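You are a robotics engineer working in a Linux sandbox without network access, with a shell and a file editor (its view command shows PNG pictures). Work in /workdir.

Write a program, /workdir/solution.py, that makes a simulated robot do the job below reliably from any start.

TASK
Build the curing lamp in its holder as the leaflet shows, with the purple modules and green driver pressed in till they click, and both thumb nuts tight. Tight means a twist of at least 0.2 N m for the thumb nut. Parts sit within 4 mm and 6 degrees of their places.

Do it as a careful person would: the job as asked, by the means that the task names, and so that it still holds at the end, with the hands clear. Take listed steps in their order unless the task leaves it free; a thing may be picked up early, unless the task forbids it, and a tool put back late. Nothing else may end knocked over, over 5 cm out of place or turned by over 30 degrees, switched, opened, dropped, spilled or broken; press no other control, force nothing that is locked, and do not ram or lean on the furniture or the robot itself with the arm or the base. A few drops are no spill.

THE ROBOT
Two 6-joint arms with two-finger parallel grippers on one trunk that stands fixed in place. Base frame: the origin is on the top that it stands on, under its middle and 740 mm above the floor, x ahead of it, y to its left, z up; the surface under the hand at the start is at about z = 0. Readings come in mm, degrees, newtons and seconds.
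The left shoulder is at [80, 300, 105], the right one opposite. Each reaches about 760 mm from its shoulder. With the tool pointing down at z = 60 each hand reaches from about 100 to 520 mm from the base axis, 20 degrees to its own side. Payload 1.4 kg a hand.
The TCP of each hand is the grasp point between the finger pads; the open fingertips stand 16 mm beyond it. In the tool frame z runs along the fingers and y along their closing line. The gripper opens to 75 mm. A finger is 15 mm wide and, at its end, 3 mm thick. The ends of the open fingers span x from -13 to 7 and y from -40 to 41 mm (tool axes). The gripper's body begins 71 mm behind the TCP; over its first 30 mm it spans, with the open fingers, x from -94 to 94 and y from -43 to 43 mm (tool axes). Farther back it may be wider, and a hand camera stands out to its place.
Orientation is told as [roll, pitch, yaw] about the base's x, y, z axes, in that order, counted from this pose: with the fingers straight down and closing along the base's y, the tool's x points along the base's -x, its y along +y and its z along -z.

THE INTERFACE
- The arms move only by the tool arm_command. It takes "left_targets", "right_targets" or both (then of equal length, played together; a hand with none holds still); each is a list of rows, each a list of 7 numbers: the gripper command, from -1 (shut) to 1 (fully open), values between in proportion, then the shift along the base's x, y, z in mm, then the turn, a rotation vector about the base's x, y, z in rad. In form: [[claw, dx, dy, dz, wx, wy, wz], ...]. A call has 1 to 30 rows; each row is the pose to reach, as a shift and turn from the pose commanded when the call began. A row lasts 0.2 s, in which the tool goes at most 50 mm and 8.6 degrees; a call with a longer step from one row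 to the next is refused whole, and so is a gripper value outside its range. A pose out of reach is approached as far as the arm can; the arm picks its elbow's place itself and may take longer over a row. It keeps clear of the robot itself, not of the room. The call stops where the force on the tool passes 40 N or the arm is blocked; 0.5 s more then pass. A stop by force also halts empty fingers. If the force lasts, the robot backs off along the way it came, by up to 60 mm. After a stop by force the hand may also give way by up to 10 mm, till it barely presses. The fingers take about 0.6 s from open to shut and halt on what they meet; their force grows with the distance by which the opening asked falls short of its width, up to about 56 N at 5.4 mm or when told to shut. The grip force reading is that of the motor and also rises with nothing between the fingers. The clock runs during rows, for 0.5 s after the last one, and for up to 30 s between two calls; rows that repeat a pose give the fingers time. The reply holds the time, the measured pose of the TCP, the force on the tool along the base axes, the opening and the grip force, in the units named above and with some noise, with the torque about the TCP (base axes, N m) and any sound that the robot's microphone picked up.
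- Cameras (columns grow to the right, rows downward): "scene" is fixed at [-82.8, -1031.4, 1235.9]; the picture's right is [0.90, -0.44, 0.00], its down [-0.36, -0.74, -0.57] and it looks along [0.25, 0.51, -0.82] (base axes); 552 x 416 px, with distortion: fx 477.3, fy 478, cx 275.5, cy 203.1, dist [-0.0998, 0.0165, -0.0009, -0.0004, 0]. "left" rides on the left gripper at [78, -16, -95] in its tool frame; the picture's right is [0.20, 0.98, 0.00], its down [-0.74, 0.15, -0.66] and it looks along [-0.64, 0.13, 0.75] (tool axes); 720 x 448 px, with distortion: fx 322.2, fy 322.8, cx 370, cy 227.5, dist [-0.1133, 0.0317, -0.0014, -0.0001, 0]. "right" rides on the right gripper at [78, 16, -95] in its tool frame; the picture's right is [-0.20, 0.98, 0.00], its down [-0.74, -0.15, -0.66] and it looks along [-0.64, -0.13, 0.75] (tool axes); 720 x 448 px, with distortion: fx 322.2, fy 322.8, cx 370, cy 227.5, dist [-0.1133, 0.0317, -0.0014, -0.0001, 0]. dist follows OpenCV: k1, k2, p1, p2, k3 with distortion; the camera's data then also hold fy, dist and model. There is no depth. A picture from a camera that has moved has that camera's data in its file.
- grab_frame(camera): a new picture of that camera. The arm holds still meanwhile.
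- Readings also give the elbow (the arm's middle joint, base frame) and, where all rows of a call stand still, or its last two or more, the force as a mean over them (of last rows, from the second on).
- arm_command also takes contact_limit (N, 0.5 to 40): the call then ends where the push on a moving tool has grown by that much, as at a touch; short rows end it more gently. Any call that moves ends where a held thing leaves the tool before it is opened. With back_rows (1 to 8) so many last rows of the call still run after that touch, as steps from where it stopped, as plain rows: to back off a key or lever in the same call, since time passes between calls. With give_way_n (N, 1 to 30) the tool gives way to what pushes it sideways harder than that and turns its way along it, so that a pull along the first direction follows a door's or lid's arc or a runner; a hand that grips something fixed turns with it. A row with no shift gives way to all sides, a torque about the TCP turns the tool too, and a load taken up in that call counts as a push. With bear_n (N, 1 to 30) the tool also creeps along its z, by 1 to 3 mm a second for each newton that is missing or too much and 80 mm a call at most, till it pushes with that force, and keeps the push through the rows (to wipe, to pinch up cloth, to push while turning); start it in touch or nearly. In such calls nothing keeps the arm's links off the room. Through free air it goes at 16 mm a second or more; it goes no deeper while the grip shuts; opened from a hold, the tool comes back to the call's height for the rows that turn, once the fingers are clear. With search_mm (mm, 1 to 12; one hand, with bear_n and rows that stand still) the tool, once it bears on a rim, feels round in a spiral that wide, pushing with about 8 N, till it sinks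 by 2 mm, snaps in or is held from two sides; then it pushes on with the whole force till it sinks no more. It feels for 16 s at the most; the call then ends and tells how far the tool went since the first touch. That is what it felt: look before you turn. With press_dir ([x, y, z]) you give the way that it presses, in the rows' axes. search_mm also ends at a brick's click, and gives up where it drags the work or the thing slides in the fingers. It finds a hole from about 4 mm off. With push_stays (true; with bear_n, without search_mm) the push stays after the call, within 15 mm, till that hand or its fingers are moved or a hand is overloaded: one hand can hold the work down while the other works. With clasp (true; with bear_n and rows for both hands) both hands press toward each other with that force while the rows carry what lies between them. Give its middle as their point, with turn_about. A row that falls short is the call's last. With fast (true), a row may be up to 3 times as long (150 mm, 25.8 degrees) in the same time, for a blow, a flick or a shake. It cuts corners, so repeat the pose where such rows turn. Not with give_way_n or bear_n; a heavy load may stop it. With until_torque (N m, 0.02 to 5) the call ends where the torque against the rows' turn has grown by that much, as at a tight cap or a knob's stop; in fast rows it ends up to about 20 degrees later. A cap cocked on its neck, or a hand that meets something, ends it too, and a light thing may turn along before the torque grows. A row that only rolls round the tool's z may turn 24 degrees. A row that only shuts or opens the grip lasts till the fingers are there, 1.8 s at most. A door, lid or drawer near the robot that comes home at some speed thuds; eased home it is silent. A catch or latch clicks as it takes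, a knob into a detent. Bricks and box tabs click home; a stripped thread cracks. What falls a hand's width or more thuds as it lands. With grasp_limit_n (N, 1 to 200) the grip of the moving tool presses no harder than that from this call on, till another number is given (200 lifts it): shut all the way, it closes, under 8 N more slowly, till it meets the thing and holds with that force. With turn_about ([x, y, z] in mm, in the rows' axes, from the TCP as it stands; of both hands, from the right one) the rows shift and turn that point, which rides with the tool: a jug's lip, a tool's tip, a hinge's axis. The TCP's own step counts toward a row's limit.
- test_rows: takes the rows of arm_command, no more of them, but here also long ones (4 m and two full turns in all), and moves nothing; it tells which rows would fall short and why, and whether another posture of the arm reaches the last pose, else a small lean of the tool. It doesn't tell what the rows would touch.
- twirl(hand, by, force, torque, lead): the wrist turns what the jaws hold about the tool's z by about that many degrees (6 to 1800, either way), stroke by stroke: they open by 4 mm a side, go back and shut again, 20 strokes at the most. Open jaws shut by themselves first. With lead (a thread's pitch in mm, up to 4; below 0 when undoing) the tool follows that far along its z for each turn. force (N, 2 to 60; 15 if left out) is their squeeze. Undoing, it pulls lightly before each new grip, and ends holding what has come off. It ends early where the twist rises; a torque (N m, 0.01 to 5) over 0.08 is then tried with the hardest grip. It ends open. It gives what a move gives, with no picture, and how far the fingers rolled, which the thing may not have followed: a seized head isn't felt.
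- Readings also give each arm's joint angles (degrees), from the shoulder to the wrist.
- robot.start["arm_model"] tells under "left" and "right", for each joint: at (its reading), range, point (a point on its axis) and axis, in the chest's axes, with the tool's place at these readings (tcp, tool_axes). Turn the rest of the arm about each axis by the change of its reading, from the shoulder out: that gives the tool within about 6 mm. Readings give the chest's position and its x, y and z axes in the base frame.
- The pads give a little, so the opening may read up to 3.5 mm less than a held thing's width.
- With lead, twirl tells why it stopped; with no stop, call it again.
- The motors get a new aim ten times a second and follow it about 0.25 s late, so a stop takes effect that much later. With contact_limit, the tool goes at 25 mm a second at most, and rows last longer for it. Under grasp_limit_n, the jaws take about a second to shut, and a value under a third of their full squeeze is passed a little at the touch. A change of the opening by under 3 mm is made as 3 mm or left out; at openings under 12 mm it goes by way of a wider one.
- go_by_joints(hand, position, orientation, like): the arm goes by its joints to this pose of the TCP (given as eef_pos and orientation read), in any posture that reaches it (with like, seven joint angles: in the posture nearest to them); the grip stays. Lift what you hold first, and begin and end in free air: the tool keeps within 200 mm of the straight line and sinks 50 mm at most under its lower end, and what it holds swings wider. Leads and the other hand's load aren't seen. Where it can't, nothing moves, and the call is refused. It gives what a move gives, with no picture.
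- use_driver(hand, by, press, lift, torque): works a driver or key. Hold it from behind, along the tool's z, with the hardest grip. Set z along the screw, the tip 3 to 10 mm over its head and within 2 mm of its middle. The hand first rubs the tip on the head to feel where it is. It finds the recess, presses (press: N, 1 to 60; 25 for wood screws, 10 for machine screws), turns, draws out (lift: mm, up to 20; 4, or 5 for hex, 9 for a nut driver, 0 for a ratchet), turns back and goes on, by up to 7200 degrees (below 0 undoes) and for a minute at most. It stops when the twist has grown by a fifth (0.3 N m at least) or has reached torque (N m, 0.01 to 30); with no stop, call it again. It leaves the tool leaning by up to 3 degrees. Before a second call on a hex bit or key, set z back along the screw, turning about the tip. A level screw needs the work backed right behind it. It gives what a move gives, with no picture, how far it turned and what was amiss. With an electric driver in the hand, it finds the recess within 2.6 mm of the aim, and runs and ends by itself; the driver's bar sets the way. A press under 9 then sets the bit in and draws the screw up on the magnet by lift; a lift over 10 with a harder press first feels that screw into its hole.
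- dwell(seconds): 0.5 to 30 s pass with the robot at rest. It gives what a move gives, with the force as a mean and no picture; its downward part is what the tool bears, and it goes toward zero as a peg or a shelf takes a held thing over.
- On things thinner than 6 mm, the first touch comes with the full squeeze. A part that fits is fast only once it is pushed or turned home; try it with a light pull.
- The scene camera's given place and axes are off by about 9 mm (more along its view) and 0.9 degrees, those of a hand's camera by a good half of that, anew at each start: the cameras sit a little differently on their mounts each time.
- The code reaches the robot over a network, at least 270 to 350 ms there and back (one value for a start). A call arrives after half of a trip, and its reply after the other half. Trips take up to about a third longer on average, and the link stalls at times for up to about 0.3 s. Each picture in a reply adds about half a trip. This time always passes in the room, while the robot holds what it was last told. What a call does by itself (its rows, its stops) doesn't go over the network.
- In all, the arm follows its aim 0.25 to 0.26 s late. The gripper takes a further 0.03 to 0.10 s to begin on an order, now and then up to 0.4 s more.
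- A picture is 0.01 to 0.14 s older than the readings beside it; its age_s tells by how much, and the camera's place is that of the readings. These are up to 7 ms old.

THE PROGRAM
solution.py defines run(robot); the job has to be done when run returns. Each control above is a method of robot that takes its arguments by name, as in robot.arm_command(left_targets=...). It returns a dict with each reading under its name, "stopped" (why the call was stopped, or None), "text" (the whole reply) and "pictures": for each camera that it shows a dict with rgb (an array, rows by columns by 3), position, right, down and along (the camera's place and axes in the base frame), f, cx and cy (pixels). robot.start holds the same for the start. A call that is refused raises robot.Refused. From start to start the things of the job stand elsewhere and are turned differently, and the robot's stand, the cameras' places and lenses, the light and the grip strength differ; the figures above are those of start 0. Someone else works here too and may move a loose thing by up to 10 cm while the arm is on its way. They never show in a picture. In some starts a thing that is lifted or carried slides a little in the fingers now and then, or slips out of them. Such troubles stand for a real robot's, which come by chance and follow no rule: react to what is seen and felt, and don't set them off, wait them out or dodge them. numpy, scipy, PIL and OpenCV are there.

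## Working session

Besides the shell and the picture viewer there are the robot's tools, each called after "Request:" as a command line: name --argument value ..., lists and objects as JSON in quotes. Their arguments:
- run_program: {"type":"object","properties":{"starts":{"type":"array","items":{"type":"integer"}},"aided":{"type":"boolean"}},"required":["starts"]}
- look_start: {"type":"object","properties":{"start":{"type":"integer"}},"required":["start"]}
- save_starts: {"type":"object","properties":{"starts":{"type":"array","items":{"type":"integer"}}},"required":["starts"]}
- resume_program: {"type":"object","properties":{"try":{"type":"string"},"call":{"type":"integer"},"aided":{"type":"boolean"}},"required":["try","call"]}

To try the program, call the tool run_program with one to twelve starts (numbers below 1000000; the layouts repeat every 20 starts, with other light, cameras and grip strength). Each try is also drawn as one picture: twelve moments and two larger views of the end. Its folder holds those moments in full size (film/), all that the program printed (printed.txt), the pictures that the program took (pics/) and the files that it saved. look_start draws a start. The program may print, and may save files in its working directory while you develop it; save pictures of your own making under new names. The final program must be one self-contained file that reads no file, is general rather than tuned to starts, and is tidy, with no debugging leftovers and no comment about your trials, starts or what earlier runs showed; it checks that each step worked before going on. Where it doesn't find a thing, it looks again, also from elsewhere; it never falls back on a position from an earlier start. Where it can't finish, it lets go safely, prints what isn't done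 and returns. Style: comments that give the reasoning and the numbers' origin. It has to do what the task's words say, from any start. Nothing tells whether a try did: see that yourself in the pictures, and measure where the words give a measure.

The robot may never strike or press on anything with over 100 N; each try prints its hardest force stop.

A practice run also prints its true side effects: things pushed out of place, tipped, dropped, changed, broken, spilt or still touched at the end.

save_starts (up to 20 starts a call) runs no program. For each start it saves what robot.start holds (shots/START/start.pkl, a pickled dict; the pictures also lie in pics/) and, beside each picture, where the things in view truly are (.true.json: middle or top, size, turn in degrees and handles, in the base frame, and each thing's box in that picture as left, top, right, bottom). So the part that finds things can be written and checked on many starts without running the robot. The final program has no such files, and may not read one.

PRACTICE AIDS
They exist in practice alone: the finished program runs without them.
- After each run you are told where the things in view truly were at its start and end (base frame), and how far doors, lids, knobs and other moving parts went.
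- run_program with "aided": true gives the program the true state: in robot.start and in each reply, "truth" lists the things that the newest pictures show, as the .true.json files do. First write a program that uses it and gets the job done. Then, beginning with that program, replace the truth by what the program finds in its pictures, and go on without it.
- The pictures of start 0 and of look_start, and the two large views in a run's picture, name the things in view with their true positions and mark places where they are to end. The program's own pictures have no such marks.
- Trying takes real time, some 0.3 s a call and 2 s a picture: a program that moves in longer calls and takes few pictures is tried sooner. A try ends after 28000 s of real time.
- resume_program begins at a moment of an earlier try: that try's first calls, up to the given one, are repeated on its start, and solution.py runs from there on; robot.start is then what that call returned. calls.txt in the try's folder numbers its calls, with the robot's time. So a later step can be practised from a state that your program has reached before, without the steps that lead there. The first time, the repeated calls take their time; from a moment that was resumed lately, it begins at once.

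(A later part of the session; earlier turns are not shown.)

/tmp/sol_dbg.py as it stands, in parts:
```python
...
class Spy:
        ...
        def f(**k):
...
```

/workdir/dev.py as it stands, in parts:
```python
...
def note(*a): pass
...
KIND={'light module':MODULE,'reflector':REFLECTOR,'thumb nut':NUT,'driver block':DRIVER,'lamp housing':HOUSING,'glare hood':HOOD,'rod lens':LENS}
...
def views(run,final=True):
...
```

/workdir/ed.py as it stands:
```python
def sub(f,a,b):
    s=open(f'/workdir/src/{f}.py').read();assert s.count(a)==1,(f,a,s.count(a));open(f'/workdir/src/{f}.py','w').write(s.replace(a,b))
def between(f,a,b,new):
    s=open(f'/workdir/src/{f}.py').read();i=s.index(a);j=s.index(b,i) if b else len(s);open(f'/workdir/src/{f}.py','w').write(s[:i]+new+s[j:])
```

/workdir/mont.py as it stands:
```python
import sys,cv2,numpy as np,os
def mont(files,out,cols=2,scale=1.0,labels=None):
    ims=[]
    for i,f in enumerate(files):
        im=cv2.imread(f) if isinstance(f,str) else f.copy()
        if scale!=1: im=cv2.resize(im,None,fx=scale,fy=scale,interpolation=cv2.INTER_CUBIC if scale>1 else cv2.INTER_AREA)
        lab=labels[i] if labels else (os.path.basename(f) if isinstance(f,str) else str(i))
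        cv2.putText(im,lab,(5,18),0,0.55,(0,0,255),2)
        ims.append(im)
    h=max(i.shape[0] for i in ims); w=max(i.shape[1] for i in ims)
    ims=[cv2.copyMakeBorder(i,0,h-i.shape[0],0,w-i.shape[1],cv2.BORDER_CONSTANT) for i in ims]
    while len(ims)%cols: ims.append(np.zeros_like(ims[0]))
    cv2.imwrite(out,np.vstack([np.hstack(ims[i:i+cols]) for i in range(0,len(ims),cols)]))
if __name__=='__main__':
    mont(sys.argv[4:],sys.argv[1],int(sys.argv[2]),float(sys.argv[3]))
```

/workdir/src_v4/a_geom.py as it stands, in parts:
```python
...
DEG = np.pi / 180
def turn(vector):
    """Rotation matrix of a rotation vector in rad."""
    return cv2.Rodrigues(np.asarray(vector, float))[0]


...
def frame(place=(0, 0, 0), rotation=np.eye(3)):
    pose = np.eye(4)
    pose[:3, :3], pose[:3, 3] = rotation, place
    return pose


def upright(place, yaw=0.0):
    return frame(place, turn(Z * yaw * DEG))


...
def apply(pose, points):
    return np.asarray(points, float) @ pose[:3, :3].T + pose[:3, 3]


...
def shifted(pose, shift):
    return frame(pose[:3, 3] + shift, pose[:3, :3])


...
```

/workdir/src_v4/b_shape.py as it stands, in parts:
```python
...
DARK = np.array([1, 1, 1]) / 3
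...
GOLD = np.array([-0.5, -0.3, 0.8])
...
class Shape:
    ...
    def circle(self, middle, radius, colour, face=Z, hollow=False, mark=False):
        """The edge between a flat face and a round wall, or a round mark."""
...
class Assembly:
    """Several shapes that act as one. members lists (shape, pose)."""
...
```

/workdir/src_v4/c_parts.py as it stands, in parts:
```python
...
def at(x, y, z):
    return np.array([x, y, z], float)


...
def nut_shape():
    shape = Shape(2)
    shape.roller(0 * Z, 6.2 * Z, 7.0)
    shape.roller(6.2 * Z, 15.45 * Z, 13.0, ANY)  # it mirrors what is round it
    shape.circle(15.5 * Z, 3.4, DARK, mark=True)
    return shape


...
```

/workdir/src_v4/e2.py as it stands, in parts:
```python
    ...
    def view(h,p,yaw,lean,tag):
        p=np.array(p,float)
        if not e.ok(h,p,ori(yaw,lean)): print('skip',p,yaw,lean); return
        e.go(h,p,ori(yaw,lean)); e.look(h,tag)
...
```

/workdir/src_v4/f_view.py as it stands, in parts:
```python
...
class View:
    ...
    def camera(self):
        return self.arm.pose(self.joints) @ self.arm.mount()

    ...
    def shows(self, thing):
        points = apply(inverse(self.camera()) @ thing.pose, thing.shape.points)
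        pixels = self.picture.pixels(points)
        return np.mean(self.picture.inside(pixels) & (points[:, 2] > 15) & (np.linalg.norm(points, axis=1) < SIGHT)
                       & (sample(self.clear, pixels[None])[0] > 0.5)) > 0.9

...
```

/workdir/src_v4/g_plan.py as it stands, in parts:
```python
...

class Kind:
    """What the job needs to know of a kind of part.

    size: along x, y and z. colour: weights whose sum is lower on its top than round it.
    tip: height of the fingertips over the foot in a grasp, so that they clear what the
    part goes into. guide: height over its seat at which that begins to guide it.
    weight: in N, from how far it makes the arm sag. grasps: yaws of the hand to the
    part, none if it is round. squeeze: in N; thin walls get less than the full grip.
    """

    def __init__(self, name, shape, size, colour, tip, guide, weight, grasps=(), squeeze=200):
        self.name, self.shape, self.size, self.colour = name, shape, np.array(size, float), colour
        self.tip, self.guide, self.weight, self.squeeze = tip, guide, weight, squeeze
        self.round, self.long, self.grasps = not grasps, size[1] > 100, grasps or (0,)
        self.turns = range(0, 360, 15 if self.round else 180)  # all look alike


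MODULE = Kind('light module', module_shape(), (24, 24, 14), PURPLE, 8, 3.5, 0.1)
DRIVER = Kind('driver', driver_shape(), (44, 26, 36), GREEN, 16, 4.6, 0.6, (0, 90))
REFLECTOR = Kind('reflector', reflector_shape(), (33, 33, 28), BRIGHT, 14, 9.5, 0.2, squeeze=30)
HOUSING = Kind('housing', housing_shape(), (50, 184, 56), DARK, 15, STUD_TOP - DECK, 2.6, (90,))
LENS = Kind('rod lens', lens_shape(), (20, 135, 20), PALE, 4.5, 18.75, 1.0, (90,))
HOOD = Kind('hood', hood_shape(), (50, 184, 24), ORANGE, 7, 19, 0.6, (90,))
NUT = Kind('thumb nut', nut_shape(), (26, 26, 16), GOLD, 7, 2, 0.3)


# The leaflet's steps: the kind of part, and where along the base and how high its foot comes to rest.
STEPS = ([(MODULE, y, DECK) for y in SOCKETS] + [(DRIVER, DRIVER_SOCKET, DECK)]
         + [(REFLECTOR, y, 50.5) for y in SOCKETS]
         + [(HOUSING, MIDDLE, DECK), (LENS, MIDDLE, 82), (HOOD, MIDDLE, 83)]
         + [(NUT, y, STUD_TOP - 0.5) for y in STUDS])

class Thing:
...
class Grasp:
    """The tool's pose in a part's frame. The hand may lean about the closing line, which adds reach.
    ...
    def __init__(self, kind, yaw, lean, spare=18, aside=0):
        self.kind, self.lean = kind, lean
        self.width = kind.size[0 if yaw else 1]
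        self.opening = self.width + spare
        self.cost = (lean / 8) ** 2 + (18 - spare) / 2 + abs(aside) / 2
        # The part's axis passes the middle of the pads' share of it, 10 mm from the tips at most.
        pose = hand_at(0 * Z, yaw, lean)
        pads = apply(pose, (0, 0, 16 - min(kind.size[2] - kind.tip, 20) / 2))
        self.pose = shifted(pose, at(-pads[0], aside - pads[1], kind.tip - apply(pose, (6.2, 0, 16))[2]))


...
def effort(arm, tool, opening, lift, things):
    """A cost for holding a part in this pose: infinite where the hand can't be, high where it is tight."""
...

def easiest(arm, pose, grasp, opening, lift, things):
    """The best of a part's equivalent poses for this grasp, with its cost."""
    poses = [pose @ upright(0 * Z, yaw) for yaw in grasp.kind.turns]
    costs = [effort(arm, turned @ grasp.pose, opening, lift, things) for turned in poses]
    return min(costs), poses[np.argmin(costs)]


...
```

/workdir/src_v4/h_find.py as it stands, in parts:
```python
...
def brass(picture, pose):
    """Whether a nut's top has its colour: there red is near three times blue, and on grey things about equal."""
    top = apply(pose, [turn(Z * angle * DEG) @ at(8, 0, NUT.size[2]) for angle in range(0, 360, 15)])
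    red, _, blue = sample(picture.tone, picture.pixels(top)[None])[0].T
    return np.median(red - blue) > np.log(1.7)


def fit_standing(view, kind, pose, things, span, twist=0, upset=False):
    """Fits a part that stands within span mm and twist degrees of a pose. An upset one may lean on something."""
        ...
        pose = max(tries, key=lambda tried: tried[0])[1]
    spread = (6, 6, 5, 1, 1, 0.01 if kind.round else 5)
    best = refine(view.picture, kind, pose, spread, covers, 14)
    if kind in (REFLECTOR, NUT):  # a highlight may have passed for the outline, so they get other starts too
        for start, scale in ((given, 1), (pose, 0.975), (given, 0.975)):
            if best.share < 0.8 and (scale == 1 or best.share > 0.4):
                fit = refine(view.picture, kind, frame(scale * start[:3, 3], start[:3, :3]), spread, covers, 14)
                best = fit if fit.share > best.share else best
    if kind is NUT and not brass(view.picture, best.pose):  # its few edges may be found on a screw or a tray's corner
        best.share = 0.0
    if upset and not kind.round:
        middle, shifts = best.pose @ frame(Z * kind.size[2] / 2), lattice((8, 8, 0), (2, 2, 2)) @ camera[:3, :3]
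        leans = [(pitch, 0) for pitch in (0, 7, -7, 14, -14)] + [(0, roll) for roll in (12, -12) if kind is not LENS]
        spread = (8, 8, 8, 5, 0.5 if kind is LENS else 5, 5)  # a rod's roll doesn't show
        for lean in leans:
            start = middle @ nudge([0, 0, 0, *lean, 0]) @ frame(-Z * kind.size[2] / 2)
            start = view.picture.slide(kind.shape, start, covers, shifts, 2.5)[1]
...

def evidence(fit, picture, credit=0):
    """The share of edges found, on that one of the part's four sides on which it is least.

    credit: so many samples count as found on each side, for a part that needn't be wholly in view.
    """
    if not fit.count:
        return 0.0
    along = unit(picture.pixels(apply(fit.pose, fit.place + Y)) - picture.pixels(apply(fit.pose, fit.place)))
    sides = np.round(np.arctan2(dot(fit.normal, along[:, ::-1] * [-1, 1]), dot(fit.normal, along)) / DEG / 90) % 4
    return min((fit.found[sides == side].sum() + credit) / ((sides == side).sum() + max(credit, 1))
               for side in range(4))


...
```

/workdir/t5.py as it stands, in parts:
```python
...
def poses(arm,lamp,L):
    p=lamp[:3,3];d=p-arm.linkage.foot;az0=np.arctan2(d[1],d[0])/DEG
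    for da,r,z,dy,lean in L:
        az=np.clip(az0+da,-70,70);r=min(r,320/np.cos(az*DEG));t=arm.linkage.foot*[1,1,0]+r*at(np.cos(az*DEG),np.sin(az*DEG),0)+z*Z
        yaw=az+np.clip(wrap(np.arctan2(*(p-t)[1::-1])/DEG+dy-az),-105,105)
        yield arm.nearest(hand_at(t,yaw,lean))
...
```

```bash
cd /workdir; cat > /tmp/e.py <<'EOF'
from ed import *
sub('c_parts',"""    shape.circle(15.5 * Z, 3.4, DARK, mark=True)
""","""    shape.circle(15.5 * Z, 3.4, DARK, mark=True)
    shape.circle(-0.05 * Z, 3.4, DARK, -Z, mark=True)
""")
sub('g_plan',"""class Kind:
""","""def laid(shape, rotation):
    \"\"\"The pose in which a shape that is turned like this rests on the origin.\"\"\"
    points = shape.points @ rotation.T
    low, high = points.min(axis=0), points.max(axis=0)
    return frame([*-(low + high)[:2] / 2, -low[2]], rotation)


class Kind:
""")
sub('g_plan',"""        self.turns = range(0, 360, 15 if self.round else 180)  # all look alike
""","""        self.turns = range(0, 360, 15 if self.round else 180)  # all look alike
        self.proper, self.toppled = self, []


class Toppled(Kind):
    \"\"\"A kind of part as it lies after a fall: spun about its z, then tilted about the y of its new frame.\"\"\"

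    def __init__(self, kind, tilt, spin=0):
        shape = Assembly((kind.shape, laid(kind.shape, turn(Y * tilt * DEG) @ turn(Z * spin * DEG))))
        grasps = () if kind.round and tilt == 180 else (0, 180)  # the fingers close along the axis of the tilt
        super().__init__(kind.name, shape, np.ptp(shape.points, axis=0), kind.colour, 2.5, 0, kind.weight, grasps,
                         kind.squeeze)
        self.proper, self.turns = kind, self.turns if tilt == 180 else (0,)
        self.tilt = tilt  #DBG
""")
sub('g_plan',"""NUT = Kind('thumb nut', nut_shape(), (26, 26, 16), GOLD, 7, 2, 0.3)
""","""NUT = Kind('thumb nut', nut_shape(), (26, 26, 16), GOLD, 7, 2, 0.3)

# How else the small parts can come to rest. At 45 degrees a nut lies on its hub and its rim.
MODULE.toppled = [Toppled(MODULE, 90), Toppled(MODULE, 180)]
DRIVER.toppled = [Toppled(DRIVER, 90), Toppled(DRIVER, 90, 90), Toppled(DRIVER, 180, 90)]
REFLECTOR.toppled = [Toppled(REFLECTOR, 90), Toppled(REFLECTOR, 180)]
NUT.toppled = [Toppled(NUT, 45), Toppled(NUT, 90), Toppled(NUT, 180)]
""")
sub('g_plan',"kind.size[0 if yaw else 1]","kind.size[0 if yaw == 90 else 1]")
sub('g_plan',"""        self.pose = shifted(pose, at(-pads[0], aside - pads[1], kind.tip - apply(pose, (6.2, 0, 16))[2]))
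""","""        lowest = apply(pose, [(6.2, 0, 16), (-5.7, 0, 16)])[:, 2].min()
        self.pose = shifted(pose, at(-pads[0], aside - pads[1], kind.tip - lowest))
""")
between('g_plan','def easiest(',None,'''def alike(kind, pose):
    """The poses in which a part of this kind looks the same."""
    return [pose @ upright(0 * Z, yaw) for yaw in kind.turns]


def easiest(arm, poses, grasp, opening, lift, things):
    """The best of a part's poses for this grasp, with its cost."""
    costs = [effort(arm, pose @ grasp.pose, opening, lift, things) for pose in poses]
    return min(costs), poses[np.argmin(costs)]


class Transfer:
    """One way to take a part from where it stands to one of the goals."""

    def __init__(self, arm, grasp, part, goals, things):
        self.arm, self.grasp, self.part, self.goal = arm, grasp, part, None
        self.cost, self.origin = easiest(arm, alike(part.kind, part.pose), grasp, grasp.opening, 15, things)
        if self.cost < np.inf:
            cost, self.goal = easiest(arm, goals, grasp, grasp.width + 10, part.kind.guide + 6, things)
            self.cost += cost + grasp.cost


def best_transfer(arms, part, goal, things):
    kind, ways = part.kind, []
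    for spare, aside in [(18, 0), (10, 0)] + [(spare, aside) for spare in (18, 10) for aside in (-25, 25) if kind.long]:
        ways += [Transfer(arm, Grasp(kind, yaw, lean, spare, aside), part, alike(kind, goal), things)
                 for arm in arms for yaw in kind.grasps for lean in range(0, 31, 6)]
        if min(way.cost for way in ways) < 30:  # roomy enough
            break
    return min(ways, key=lambda way: way.cost)


def best_turnover(arms, part, things):
    """The easiest way to roll a toppled part toward upright, so that it tips the rest of a quarter turn by itself.

    A nut on its face tips at 66 degrees. The hand has room over the table for 75, from one lean to the other.
    """
    rolled = laid(part.shape, turn(-Y * 75 * DEG))
    goals = [part.pose @ upright(0 * Z, yaw) @ rolled for yaw in range(0, 360, 30)]
    grasps = [Grasp(part.kind, yaw, lean, spare) for yaw, lean in ((0, -33), (180, 40)) for spare in (18, 10)]
    return min((Transfer(arm, grasp, part, goals, things) for arm in arms for grasp in grasps),
               key=lambda way: way.cost)
''')
sub('h_find',"    if kind is NUT and not brass(view.picture, best.pose):","    if kind.proper is NUT and not brass(view.picture, best.pose):")
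sub('h_find',"def evidence(",'''def recognise(view, kind, pose, things, span, twist, upset):
    """Fits a part and tells its kind. One that is upset may lie in another way than was thought."""
    found, best = kind, fit_standing(view, kind, pose, things, span, twist, upset and kind is kind.proper)
    to_beat = best.share + 0.1
    for other in [kind.proper, *kind.proper.toppled] if upset else []:
        if other is not kind and to_beat < 1:
            fit = fit_standing(view, other, pose, things, max(span, 12), 180)
            note('toppled', kind, best.share, other, fit.share)  #DBG
            if fit.share > to_beat:
                found, best, to_beat = other, fit, fit.share
    return found, best


def evidence(''')
EOF
PYTHONPATH=. python /tmp/e.py
cat > t66.py <<'EOF'
from dev import *
import multiprocessing as mp
from PIL import Image
def tilt(k): return getattr(k,'tilt',0)
def one(run):
    out=[];n={}
    for v in views(run):
        if v.part is not None or not v.truth: continue
        for k in v.truth:
            kind=KIND.get(k['name'])
            if kind is None or kind.long or k['centre'][2]>35: continue
            pose=upright((*k['centre'][:2],4 if k['centre'][2]>kind.size[2]/2+2 or k['tilt']>30 else 0),k['yaw']+90)
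            if not v.shows(Thing(kind.shape,pose)): continue
            key=(kind.name,round(k['tilt']/45),tuple(k['centre'][:2]) if k['tilt']>30 else 0)
            n[key]=n.get(key,0)+1
            if n[key]>(5 if k['tilt']>30 else 4): continue
            t=time.time()
            fits=[fit_standing(v,o,pose@frame((2,-2,0)),[v.lamp],12,180 if o is not kind else 6) for o in [kind]+kind.toppled]
            out.append((run,v.call,kind.name,k['tilt'],'d',int(np.linalg.norm(v.camera()[:3,3]-pose[:3,3])),' '.join(f'{tilt(o)}:{f.share:.2f}/{f.count}/z{(v.camera()@f.pose)[2,3]:.0f}' for o,f in zip([kind]+kind.toppled,fits)),f'{time.time()-t:.1f}s'))
    return out
runs=sys.argv[1:]
with mp.Pool(2) as p:
    for o in p.imap(one,runs):
        for l in sorted(o,key=lambda l:(l[2],l[3]>30)): print(*l)
EOF
time timeout 550 python t66.py 031_start80 031_start82 031_start87 031_start89 020_start38 > /tmp/o.txt 2>&1; awk '$4>30 || $5>30' /tmp/o.txt | cut -c5-; tail -3 /tmp/o.txt
```

```text
start80 3 driver 0 d 428 0:1.00/206/z4 90:0.34/27/z4 90:0.47/38/z4 180:1.00/80/z4 0.3s
start80 94 driver 0 d 215 0:0.94/193/z4 90:0.76/61/z-4 90:0.45/36/z4 180:0.84/67/z4 0.3s
start80 97 driver 0 d 187 0:1.00/206/z4 90:0.81/65/z8 90:0.47/38/z4 180:1.00/80/z4 0.3s
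start80 102 driver 0 d 166 0:0.94/193/z4 90:0.62/50/z5 90:0.41/33/z8 180:0.84/67/z4 0.3s
start80 18 light module 0 d 278 0:1.00/76/z4 90:0.65/32/z4 180:1.00/50/z4 0.1s
start80 18 light module 0 d 282 0:1.00/74/z4 90:0.73/36/z3 180:1.00/48/z4 0.1s
start80 18 light module 0 d 303 0:1.00/74/z4 90:0.92/45/z3 180:1.00/48/z4 0.1s
start80 22 light module 0 d 321 0:1.00/74/z4 90:1.00/50/z1 180:1.00/48/z4 0.1s
start80 90 light module 90 d 304 0:0.53/40/z3 90:0.96/47/z4 180:0.47/23/z3 0.1s
start80 92 light module 90 d 347 0:0.51/38/z4 90:0.90/44/z4 180:0.49/24/z4 0.2s
start80 116 light module 90 d 230 0:0.61/43/z5 90:0.81/34/z5 180:0.61/27/z4 0.1s
start80 132 light module 90 d 338 0:0.47/35/z3 90:0.96/47/z3 180:0.45/22/z4 0.1s
start80 134 light module 90 d 402 0:0.53/40/z4 90:0.98/48/z4 180:0.55/27/z3 0.1s
start80 18 reflector 0 d 319 0:0.81/119/z3 90:0.42/22/z4 180:0.85/44/z3 0.1s
start80 18 reflector 0 d 323 0:0.84/125/z3 90:0.50/73/z4 180:0.92/49/z2 0.1s
start80 18 reflector 0 d 342 0:0.81/105/z2 90:0.57/29/z4 180:0.64/18/z3 0.2s
start80 22 reflector 0 d 298 0:0.81/119/z5 90:0.66/35/z4 180:0.49/26/z2 0.2s
start80 134 reflector 90 d 441 0:0.63/93/z2 90:0.49/26/z3 180:0.83/43/z-0 0.2s
start80 136 reflector 90 d 234 0:0.44/64/z2 90:0.72/38/z4 180:0.43/23/z4 0.2s
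start80 139 reflector 90 d 202 0:0.35/52/z3 90:0.66/35/z4 180:0.41/22/z3 0.2s
start80 144 reflector 90 d 177 0:0.33/48/z2 90:0.58/31/z4 180:0.39/21/z2 0.2s
start80 155 reflector 90 d 441 0:0.58/85/z11 90:0.57/30/z3 180:0.83/43/z1 0.2s
start80 196 reflector 90 d 375 0:0.56/83/z2 90:0.69/36/z3 180:0.60/31/z4 0.3s
start80 198 reflector 90 d 415 0:0.61/91/z5 90:0.65/34/z5 180:0.47/25/z4 0.3s
start80 94 thumb nut 0 d 235 0:0.92/55/z4 45:0.48/29/z4 90:0.53/30/z2 180:0.73/44/z8 0.2s
start80 94 thumb nut 0 d 272 0:0.90/54/z5 45:0.70/42/z3 90:0.87/52/z4 180:0.65/39/z4 0.2s
start80 97 thumb nut 0 d 206 0:0.93/56/z5 45:0.72/43/z4 90:0.61/34/z5 180:0.50/30/z4 0.2s
start80 97 thumb nut 0 d 246 0:0.85/51/z5 45:0.48/29/z4 90:0.57/34/z6 180:0.58/34/z4 0.2s
start82 3 driver 0 d 303 0:0.66/135/z3 90:0.49/39/z4 90:0.47/38/z5 180:1.00/80/z4 0.4s
start82 5 driver 0 d 260 0:0.56/107/z4 90:0.43/30/z4 90:0.35/22/z5 180:0.51/37/z3 0.4s
start82 11 driver 0 d 406 0:0.71/146/z3 90:0.26/21/z3 90:0.45/36/z5 180:1.00/80/z3 0.4s
start82 94 driver 0 d 216 0:0.56/116/z4 90:0.30/24/z4 90:0.41/33/z9 180:0.38/30/z4 0.4s
start82 112 driver 87 d 289 0:0.16/28/z5 90:0.49/22/z4 90:0.93/37/z4 180:0.56/25/z4 0.3s
start82 114 driver 87 d 291 0:0.17/36/z1 90:0.59/47/z2 90:0.74/59/z6 180:0.46/37/z4 0.4s
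start82 240 driver 87 d 290 0:0.16/32/z3 90:0.38/30/z4 90:0.93/51/z2 180:0.36/29/z4 0.4s
start82 260 driver 87 d 289 0:0.15/30/z5 90:0.42/27/z3 90:0.86/43/z1 180:0.34/27/z4 0.5s
start82 262 driver 87 d 323 0:0.26/54/z3 90:0.22/16/z4 90:0.55/40/z2 180:0.44/32/z3 0.5s
start82 18 light module 0 d 318 0:1.00/76/z4 90:0.92/46/z2 180:1.00/50/z4 0.1s
start82 18 light module 0 d 293 0:1.00/76/z4 90:0.38/29/z4 180:1.00/50/z4 0.1s
start82 24 light module 0 d 274 0:0.97/72/z5 90:0.51/25/z5 180:0.98/47/z5 0.1s
start82 26 light module 0 d 241 0:1.00/74/z5 90:0.92/45/z4 180:1.00/48/z5 0.1s
start82 11 reflector 0 d 444 0:0.76/113/z3 90:0.62/32/z3 180:0.23/12/z2 0.2s
start82 18 reflector 0 d 355 0:0.77/113/z7 90:0.41/61/z3 180:0.75/39/z3 0.2s
start82 18 reflector 0 d 333 0:0.61/89/z4 90:0.29/15/z5 180:0.58/30/z2 0.3s
start82 20 reflector 0 d 427 0:0.86/128/z4 90:0.42/22/z2 180:0.33/17/z2 0.2s
start82 153 reflector 180 d 330 0:0.56/83/z4 90:0.65/34/z3 180:0.58/31/z2 0.3s
start82 155 reflector 180 d 338 0:0.56/83/z9 90:0.62/32/z4 180:0.66/35/z2 0.3s
start82 176 reflector 180 d 224 0:0.50/73/z3 90:0.57/30/z3 180:0.85/45/z4 0.3s
start82 179 reflector 180 d 186 0:0.46/68/z1 90:0.46/25/z5 180:0.70/38/z2 0.3s
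start82 183 reflector 180 d 174 0:0.44/64/z3 90:0.42/22/z4 180:0.61/33/z0 0.3s
start82 195 reflector 180 d 337 0:0.64/95/z4 90:0.64/34/z4 180:0.68/36/z2 0.3s
start82 197 reflector 180 d 190 0:0.27/39/z2 90:0.28/14/z3 180:0.33/18/z4 0.2s
start82 216 reflector 180 d 323 0:0.59/87/z7 90:0.58/31/z3 180:0.79/42/z3 0.3s
start82 218 reflector 180 d 320 0:0.65/95/z5 90:0.55/29/z3 180:0.87/46/z3 0.2s
start82 3 thumb nut 0 d 316 0:0.37/22/z4 45:0.28/17/z5 90:0.45/24/z4 180:0.00/24/z4 0.2s
start82 3 thumb nut 0 d 344 0:0.27/16/z4 45:0.00/17/z4 90:0.00/16/z5 180:0.00/20/z4 0.2s
start82 11 thumb nut 0 d 444 0:0.00/31/z10 45:0.00/22/z3 90:0.00/24/z2 180:0.00/48/z4 0.3s
start82 112 thumb nut 0 d 301 0:0.32/19/z4 45:0.32/19/z4 90:0.32/17/z4 180:0.00/19/z4 0.2s
start87 3 driver 0 d 387 0:1.00/206/z3 90:0.61/49/z4 90:0.40/32/z4 180:1.00/80/z3 0.3s
start87 5 driver 0 d 282 0:0.98/192/z4 90:0.62/44/z8 90:0.32/21/z4 180:0.94/66/z4 0.3s
start87 79 driver 0 d 214 0:1.00/206/z5 90:0.81/65/z8 90:0.49/39/z4 180:1.00/80/z5 0.4s
start87 96 driver 0 d 348 0:0.97/199/z0 90:0.74/59/z1 90:0.35/28/z-0 180:0.91/73/z0 0.4s
start87 14 light module 0 d 286 0:0.08/6/z4 90:0.27/12/z4 180:0.06/3/z4 0.1s
start87 18 light module 0 d 305 0:0.08/6/z4 90:0.24/18/z3 180:0.08/4/z4 0.1s
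start87 21 light module 0 d 306 0:1.00/76/z4 90:0.96/46/z3 180:1.00/50/z4 0.1s
start87 21 light module 0 d 256 0:1.00/75/z5 90:0.98/48/z3 180:1.00/49/z5 0.1s
start87 14 reflector 0 d 297 0:0.77/103/z12 90:0.65/34/z5 180:0.76/41/z3 0.2s
start87 18 reflector 0 d 330 0:0.44/65/z11 90:0.53/28/z4 180:0.40/21/z3 0.2s
start87 21 reflector 0 d 236 0:0.88/130/z5 90:0.50/26/z5 180:0.42/22/z5 0.1s
start87 24 reflector 0 d 187 0:0.89/130/z5 90:0.53/28/z2 180:0.79/42/z4 0.1s
start87 116 reflector 90 d 331 0:0.56/82/z10 90:0.90/47/z3 180:0.57/30/z3 0.2s
start87 118 reflector 90 d 349 0:0.59/87/z3 90:0.72/38/z3 180:0.62/33/z3 0.2s
start87 120 reflector 90 d 226 0:0.35/51/z1 90:0.64/34/z4 180:0.39/21/z2 0.2s
start87 138 reflector 90 d 308 0:0.56/83/z9 90:0.63/33/z5 180:0.59/32/z4 0.2s
start87 140 reflector 90 d 344 0:0.53/78/z5 90:0.87/45/z5 180:0.64/34/z3 0.2s
start87 158 reflector 90 d 325 0:0.59/86/z8 90:0.85/45/z5 180:0.51/27/z4 0.2s
start87 162 reflector 90 d 245 0:0.45/66/z3 90:0.66/33/z5 180:0.62/33/z3 0.2s
start87 182 reflector 90 d 295 0:0.56/83/z8 90:0.71/37/z1 180:0.57/31/z3 0.2s
start87 184 reflector 90 d 342 0:0.52/76/z2 90:0.70/37/z3 180:0.70/37/z4 0.2s
start87 3 thumb nut 0 d 425 0:0.97/58/z4 45:0.62/37/z4 90:0.50/30/z5 180:0.60/35/z4 0.2s
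start87 79 thumb nut 0 d 227 0:0.93/56/z4 45:0.67/40/z3 90:0.50/28/z4 180:0.75/45/z8 0.2s
start87 79 thumb nut 0 d 262 0:0.93/56/z5 45:0.58/35/z2 90:0.82/49/z3 180:0.65/39/z4 0.2s
start87 82 thumb nut 0 d 196 0:0.97/58/z5 45:0.77/46/z3 90:0.75/44/z5 180:0.55/33/z4 0.2s
start89 87 driver 0 d 213 0:1.00/206/z5 90:0.57/46/z2 90:0.60/48/z2 180:1.00/80/z6 0.4s
start89 90 driver 0 d 177 0:1.00/205/z5 90:0.55/44/z1 90:0.70/56/z1 180:0.99/79/z5 0.4s
start89 95 driver 0 d 157 0:1.00/206/z5 90:0.49/39/z3 90:0.84/67/z6 180:1.00/80/z5 0.4s
start89 104 driver 0 d 347 0:1.00/206/z4 90:0.53/42/z4 90:0.68/54/z5 180:1.00/80/z4 0.4s
start89 18 light module 0 d 265 0:1.00/76/z5 90:0.49/24/z3 180:1.00/50/z5 0.1s
start89 18 light module 0 d 282 0:1.00/75/z4 90:0.76/37/z4 180:1.00/49/z4 0.1s
start89 18 light module 0 d 313 0:1.00/75/z4 90:0.90/44/z4 180:1.00/49/z4 0.1s
start89 22 light module 0 d 357 0:0.99/74/z3 90:0.88/43/z2 180:1.00/49/z3 0.2s
start89 18 reflector 0 d 301 0:0.80/118/z5 90:0.54/28/z3 180:0.48/25/z3 0.2s
start89 18 reflector 0 d 315 0:0.84/125/z4 90:0.60/30/z4 180:0.91/48/z3 0.1s
start89 22 reflector 0 d 286 0:0.83/118/z4 90:0.33/17/z5 180:0.75/40/z3 0.2s
start89 22 reflector 0 d 328 0:0.79/117/z6 90:0.53/27/z6 180:0.79/42/z3 0.2s
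start89 87 thumb nut 0 d 258 0:0.98/59/z5 45:0.70/42/z3 90:0.92/55/z4 180:0.78/47/z4 0.2s
start89 87 thumb nut 0 d 309 0:0.98/59/z5 45:0.67/40/z4 90:0.62/37/z6 180:0.70/39/z4 0.2s
start89 90 thumb nut 0 d 226 0:0.93/56/z5 45:0.55/33/z4 90:0.64/36/z5 180:0.63/38/z4 0.2s
start89 90 thumb nut 0 d 281 0:0.91/50/z5 45:0.55/33/z4 90:0.62/37/z5 180:0.70/38/z4 0.2s
start89 346 thumb nut 180 d 324 0:0.58/35/z10 45:0.70/42/z4 90:0.65/39/z4 180:0.82/49/z5 0.4s
start89 367 thumb nut 180 d 278 0:0.72/43/z1 45:0.55/29/z3 90:0.59/33/z2 180:0.88/53/z4 0.3s
start89 367 thumb nut 180 d 314 0:0.82/49/z9 45:0.85/51/z2 90:0.88/53/z5 180:0.95/57/z5 0.3s
start89 369 thumb nut 180 d 353 0:0.72/43/z8 45:0.66/27/z4 90:0.63/38/z2 180:0.77/46/z4 0.3s
start38 3 driver 0 d 297 0:0.99/196/z5 90:0.72/48/z-1 90:0.42/32/z4 180:0.99/71/z5 0.4s
start38 5 driver 0 d 295 0:1.00/206/z6 90:0.88/70/z4 90:0.39/81/z4 180:1.00/80/z6 0.4s
start38 7 driver 0 d 286 0:1.00/206/z5 90:0.29/23/z4 90:0.71/57/z-0 180:1.00/80/z5 0.5s
start38 11 driver 0 d 462 0:0.98/202/z3 90:0.47/38/z3 90:0.78/62/z8 180:1.00/80/z4 0.4s
start38 20 light module 0 d 357 0:1.00/75/z3 90:1.00/49/z2 180:1.00/49/z3 0.1s
start38 30 light module 0 d 183 0:0.96/72/z4 90:0.40/20/z2 180:0.94/46/z4 0.1s
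start38 33 light module 0 d 146 0:0.95/71/z4 90:0.42/20/z3 180:0.92/45/z4 0.1s
start38 54 light module 0 d 181 0:0.97/73/z5 90:0.48/23/z1 180:0.96/47/z4 0.1s
start38 16 reflector 0 d 326 0:0.81/119/z6 90:0.63/33/z3 180:0.85/44/z3 0.2s
start38 18 reflector 0 d 343 0:0.78/115/z4 90:0.54/28/z3 180:0.52/27/z3 0.2s
start38 18 reflector 0 d 314 0:0.79/116/z4 90:0.62/32/z5 180:0.79/42/z3 0.2s
start38 20 reflector 0 d 432 0:0.76/112/z4 90:0.46/24/z4 180:0.73/38/z3 0.2s
start38 3 thumb nut 0 d 291 0:0.00/56/z3 45:0.00/37/z4 90:0.00/24/z4 180:0.00/41/z4 0.2s
start38 3 thumb nut 0 d 305 0:0.93/56/z4 45:0.52/31/z4 90:0.48/26/z4 180:0.75/45/z6 0.2s
start38 5 thumb nut 0 d 301 0:0.95/57/z4 45:0.80/48/z5 90:0.45/25/z3 180:0.78/47/z6 0.2s
start38 5 thumb nut 0 d 324 0:0.90/54/z5 45:0.57/34/z5 90:0.65/35/z5 180:0.67/40/z4 0.2s
start38 418 thumb nut 52 d 173 0:0.58/35/z2 45:0.75/45/z3 90:0.55/33/z4 180:0.40/24/z3 0.2s
start38 424 thumb nut 52 d 314 0:0.78/47/z12 45:1.00/60/z6 90:0.56/31/z4 180:0.48/29/z4 0.2s
start38 426 thumb nut 52 d 320 0:0.83/50/z12 45:0.98/59/z5 90:0.55/31/z4 180:0.58/35/z4 0.2s
start38 428 thumb nut 52 d 349 0:0.78/47/z12 45:0.90/54/z5 90:0.47/28/z4 180:0.45/27/z4 0.2s
020_start38 424 thumb nut 52 d 314 0:0.78/47/z12 45:1.00/60/z6 90:0.56/31/z4 180:0.48/29/z4 0.2s
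020_start38 426 thumb nut 52 d 320 0:0.83/50/z12 45:0.98/59/z5 90:0.55/31/z4 180:0.58/35/z4 0.2s
020_start38 428 thumb nut 52 d 349 0:0.78/47/z12 45:0.90/54/z5 90:0.47/28/z4 180:0.45/27/z4 0.2s
real	0m25.578s
user	0m45.147s
sys	0m3.065s
```

```bash
cd /workdir; md5sum solution.py final_d.py; ls src src_v4; wc -l src/*.py solution.py; diff -r src_v4 src | head -400
```

```text
0b7fe77d9422613153f10fe6f0be66b5  solution.py
0b7fe77d9422613153f10fe6f0be66b5  final_d.py
src:
a_geom.py
b_shape.py
c_parts.py
d_picture.py
e1.py
e2.py
e_arm.py
e_arm2.py
explib.py
f_view.py
g_plan.py
h_find.py
i_job.py
kin0.py
x1.py
x10.py
x11.py
x12.py
x13.py
x2.py
x3.py
x4.py
x5.py
x6.py
x7.py
x8.py
x9.py
xlib.py

src_v4:
a_geom.py
b_shape.py
c_parts.py
d_picture.py
e1.py
e2.py
e_arm.py
e_arm2.py
explib.py
f_view.py
g_plan.py
h_find.py
i_job.py
kin0.py
x1.py
x10.py
x11.py
x12.py
x13.py
x2.py
x3.py
x4.py
x5.py
x6.py
x7.py
x8.py
x9.py
xlib.py
   100 src/a_geom.py
   179 src/b_shape.py
   155 src/c_parts.py
   147 src/d_picture.py
    25 src/e1.py
    47 src/e2.py
    86 src/e_arm.py
   250 src/e_arm2.py
    32 src/explib.py
   179 src/f_view.py
   178 src/g_plan.py
   195 src/h_find.py
   585 src/i_job.py
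    31 src/kin0.py
    38 src/x1.py
     6 src/x10.py
    10 src/x11.py
     5 src/x12.py
    19 src/x13.py
    14 src/x2.py
    96 src/x3.py
    17 src/x4.py
    17 src/x5.py
    15 src/x6.py
    32 src/x7.py
    36 src/x8.py
    13 src/x9.py
    54 src/xlib.py
  1952 solution.py
  4513 total
diff -r src_v4/c_parts.py src/c_parts.py
75a76
>     shape.circle(-0.05 * Z, 3.4, DARK, -Z, mark=True)
diff -r src_v4/g_plan.py src/g_plan.py
5a6,12
> def laid(shape, rotation):
>     """The pose in which a shape that is turned like this rests on the origin."""
>     points = shape.points @ rotation.T
>     low, high = points.min(axis=0), points.max(axis=0)
>     return frame([*-(low + high)[:2] / 2, -low[2]], rotation)
> 
> 
20a28,40
>         self.proper, self.toppled = self, []
> 
> 
> class Toppled(Kind):
>     """A kind of part as it lies after a fall: spun about its z, then tilted about the y of its new frame."""
> 
>     def __init__(self, kind, tilt, spin=0):
>         shape = Assembly((kind.shape, laid(kind.shape, turn(Y * tilt * DEG) @ turn(Z * spin * DEG))))
>         grasps = () if kind.round and tilt == 180 else (0, 180)  # the fingers close along the axis of the tilt
>         super().__init__(kind.name, shape, np.ptp(shape.points, axis=0), kind.colour, 2.5, 0, kind.weight, grasps,
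>                          kind.squeeze)
>         self.proper, self.turns = kind, self.turns if tilt == 180 else (0,)
>         self.tilt = tilt  #DBG
30a51,56
> # How else the small parts can come to rest. At 45 degrees a nut lies on its hub and its rim.
> MODULE.toppled = [Toppled(MODULE, 90), Toppled(MODULE, 180)]
> DRIVER.toppled = [Toppled(DRIVER, 90), Toppled(DRIVER, 90, 90), Toppled(DRIVER, 180, 90)]
> REFLECTOR.toppled = [Toppled(REFLECTOR, 90), Toppled(REFLECTOR, 180)]
> NUT.toppled = [Toppled(NUT, 45), Toppled(NUT, 90), Toppled(NUT, 180)]
> 
71c97
<         self.width = kind.size[0 if yaw else 1]
---
>         self.width = kind.size[0 if yaw == 90 else 1]
77c103,104
<         self.pose = shifted(pose, at(-pads[0], aside - pads[1], kind.tip - apply(pose, (6.2, 0, 16))[2]))
---
>         lowest = apply(pose, [(6.2, 0, 16), (-5.7, 0, 16)])[:, 2].min()
>         self.pose = shifted(pose, at(-pads[0], aside - pads[1], kind.tip - lowest))
110,113c137,144
< def easiest(arm, pose, grasp, opening, lift, things):
<     """The best of a part's equivalent poses for this grasp, with its cost."""
<     poses = [pose @ upright(0 * Z, yaw) for yaw in grasp.kind.turns]
<     costs = [effort(arm, turned @ grasp.pose, opening, lift, things) for turned in poses]
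---
> def alike(kind, pose):
>     """The poses in which a part of this kind looks the same."""
>     return [pose @ upright(0 * Z, yaw) for yaw in kind.turns]
> 
> 
> def easiest(arm, poses, grasp, opening, lift, things):
>     """The best of a part's poses for this grasp, with its cost."""
>     costs = [effort(arm, pose @ grasp.pose, opening, lift, things) for pose in poses]
118c149
<     """One way to take a part from where it stands to a goal."""
---
>     """One way to take a part from where it stands to one of the goals."""
120c151
<     def __init__(self, arm, grasp, part, goal, things):
---
>     def __init__(self, arm, grasp, part, goals, things):
122c153
<         self.cost, self.origin = easiest(arm, part.pose, grasp, grasp.opening, 15, things)
---
>         self.cost, self.origin = easiest(arm, alike(part.kind, part.pose), grasp, grasp.opening, 15, things)
124c155
<             cost, self.goal = easiest(arm, goal, grasp, grasp.width + 10, part.kind.guide + 6, things)
---
>             cost, self.goal = easiest(arm, goals, grasp, grasp.width + 10, part.kind.guide + 6, things)
131c162
<         ways += [Transfer(arm, Grasp(kind, yaw, lean, spare, aside), part, goal, things)
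---
>         ways += [Transfer(arm, Grasp(kind, yaw, lean, spare, aside), part, alike(kind, goal), things)
135a167,178
> 
> 
> def best_turnover(arms, part, things):
>     """The easiest way to roll a toppled part toward upright, so that it tips the rest of a quarter turn by itself.
> 
>     A nut on its face tips at 66 degrees. The hand has room over the table for 75, from one lean to the other.
>     """
>     rolled = laid(part.shape, turn(-Y * 75 * DEG))
>     goals = [part.pose @ upright(0 * Z, yaw) @ rolled for yaw in range(0, 360, 30)]
>     grasps = [Grasp(part.kind, yaw, lean, spare) for yaw, lean in ((0, -33), (180, 40)) for spare in (18, 10)]
>     return min((Transfer(arm, grasp, part, goals, things) for arm in arms for grasp in grasps),
>                key=lambda way: way.cost)
diff -r src_v4/h_find.py src/h_find.py
82c82
<     if kind is NUT and not brass(view.picture, best.pose):  # its few edges may be found on a screw or a tray's corner
---
>     if kind.proper is NUT and not brass(view.picture, best.pose):  # its few edges may be found on a screw or a tray's corner
94a95,107
> 
> 
> def recognise(view, kind, pose, things, span, twist, upset):
>     """Fits a part and tells its kind. One that is upset may lie in another way than was thought."""
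>     found, best = kind, fit_standing(view, kind, pose, things, span, twist, upset and kind is kind.proper)
>     to_beat = best.share + 0.1
>     for other in [kind.proper, *kind.proper.toppled] if upset else []:
>         if other is not kind and to_beat < 1:
>             fit = fit_standing(view, other, pose, things, max(span, 12), 180)
>             note('toppled', kind, best.share, other, fit.share)  #DBG
>             if fit.share > to_beat:
>                 found, best, to_beat = other, fit, fit.share
>     return found, best
```

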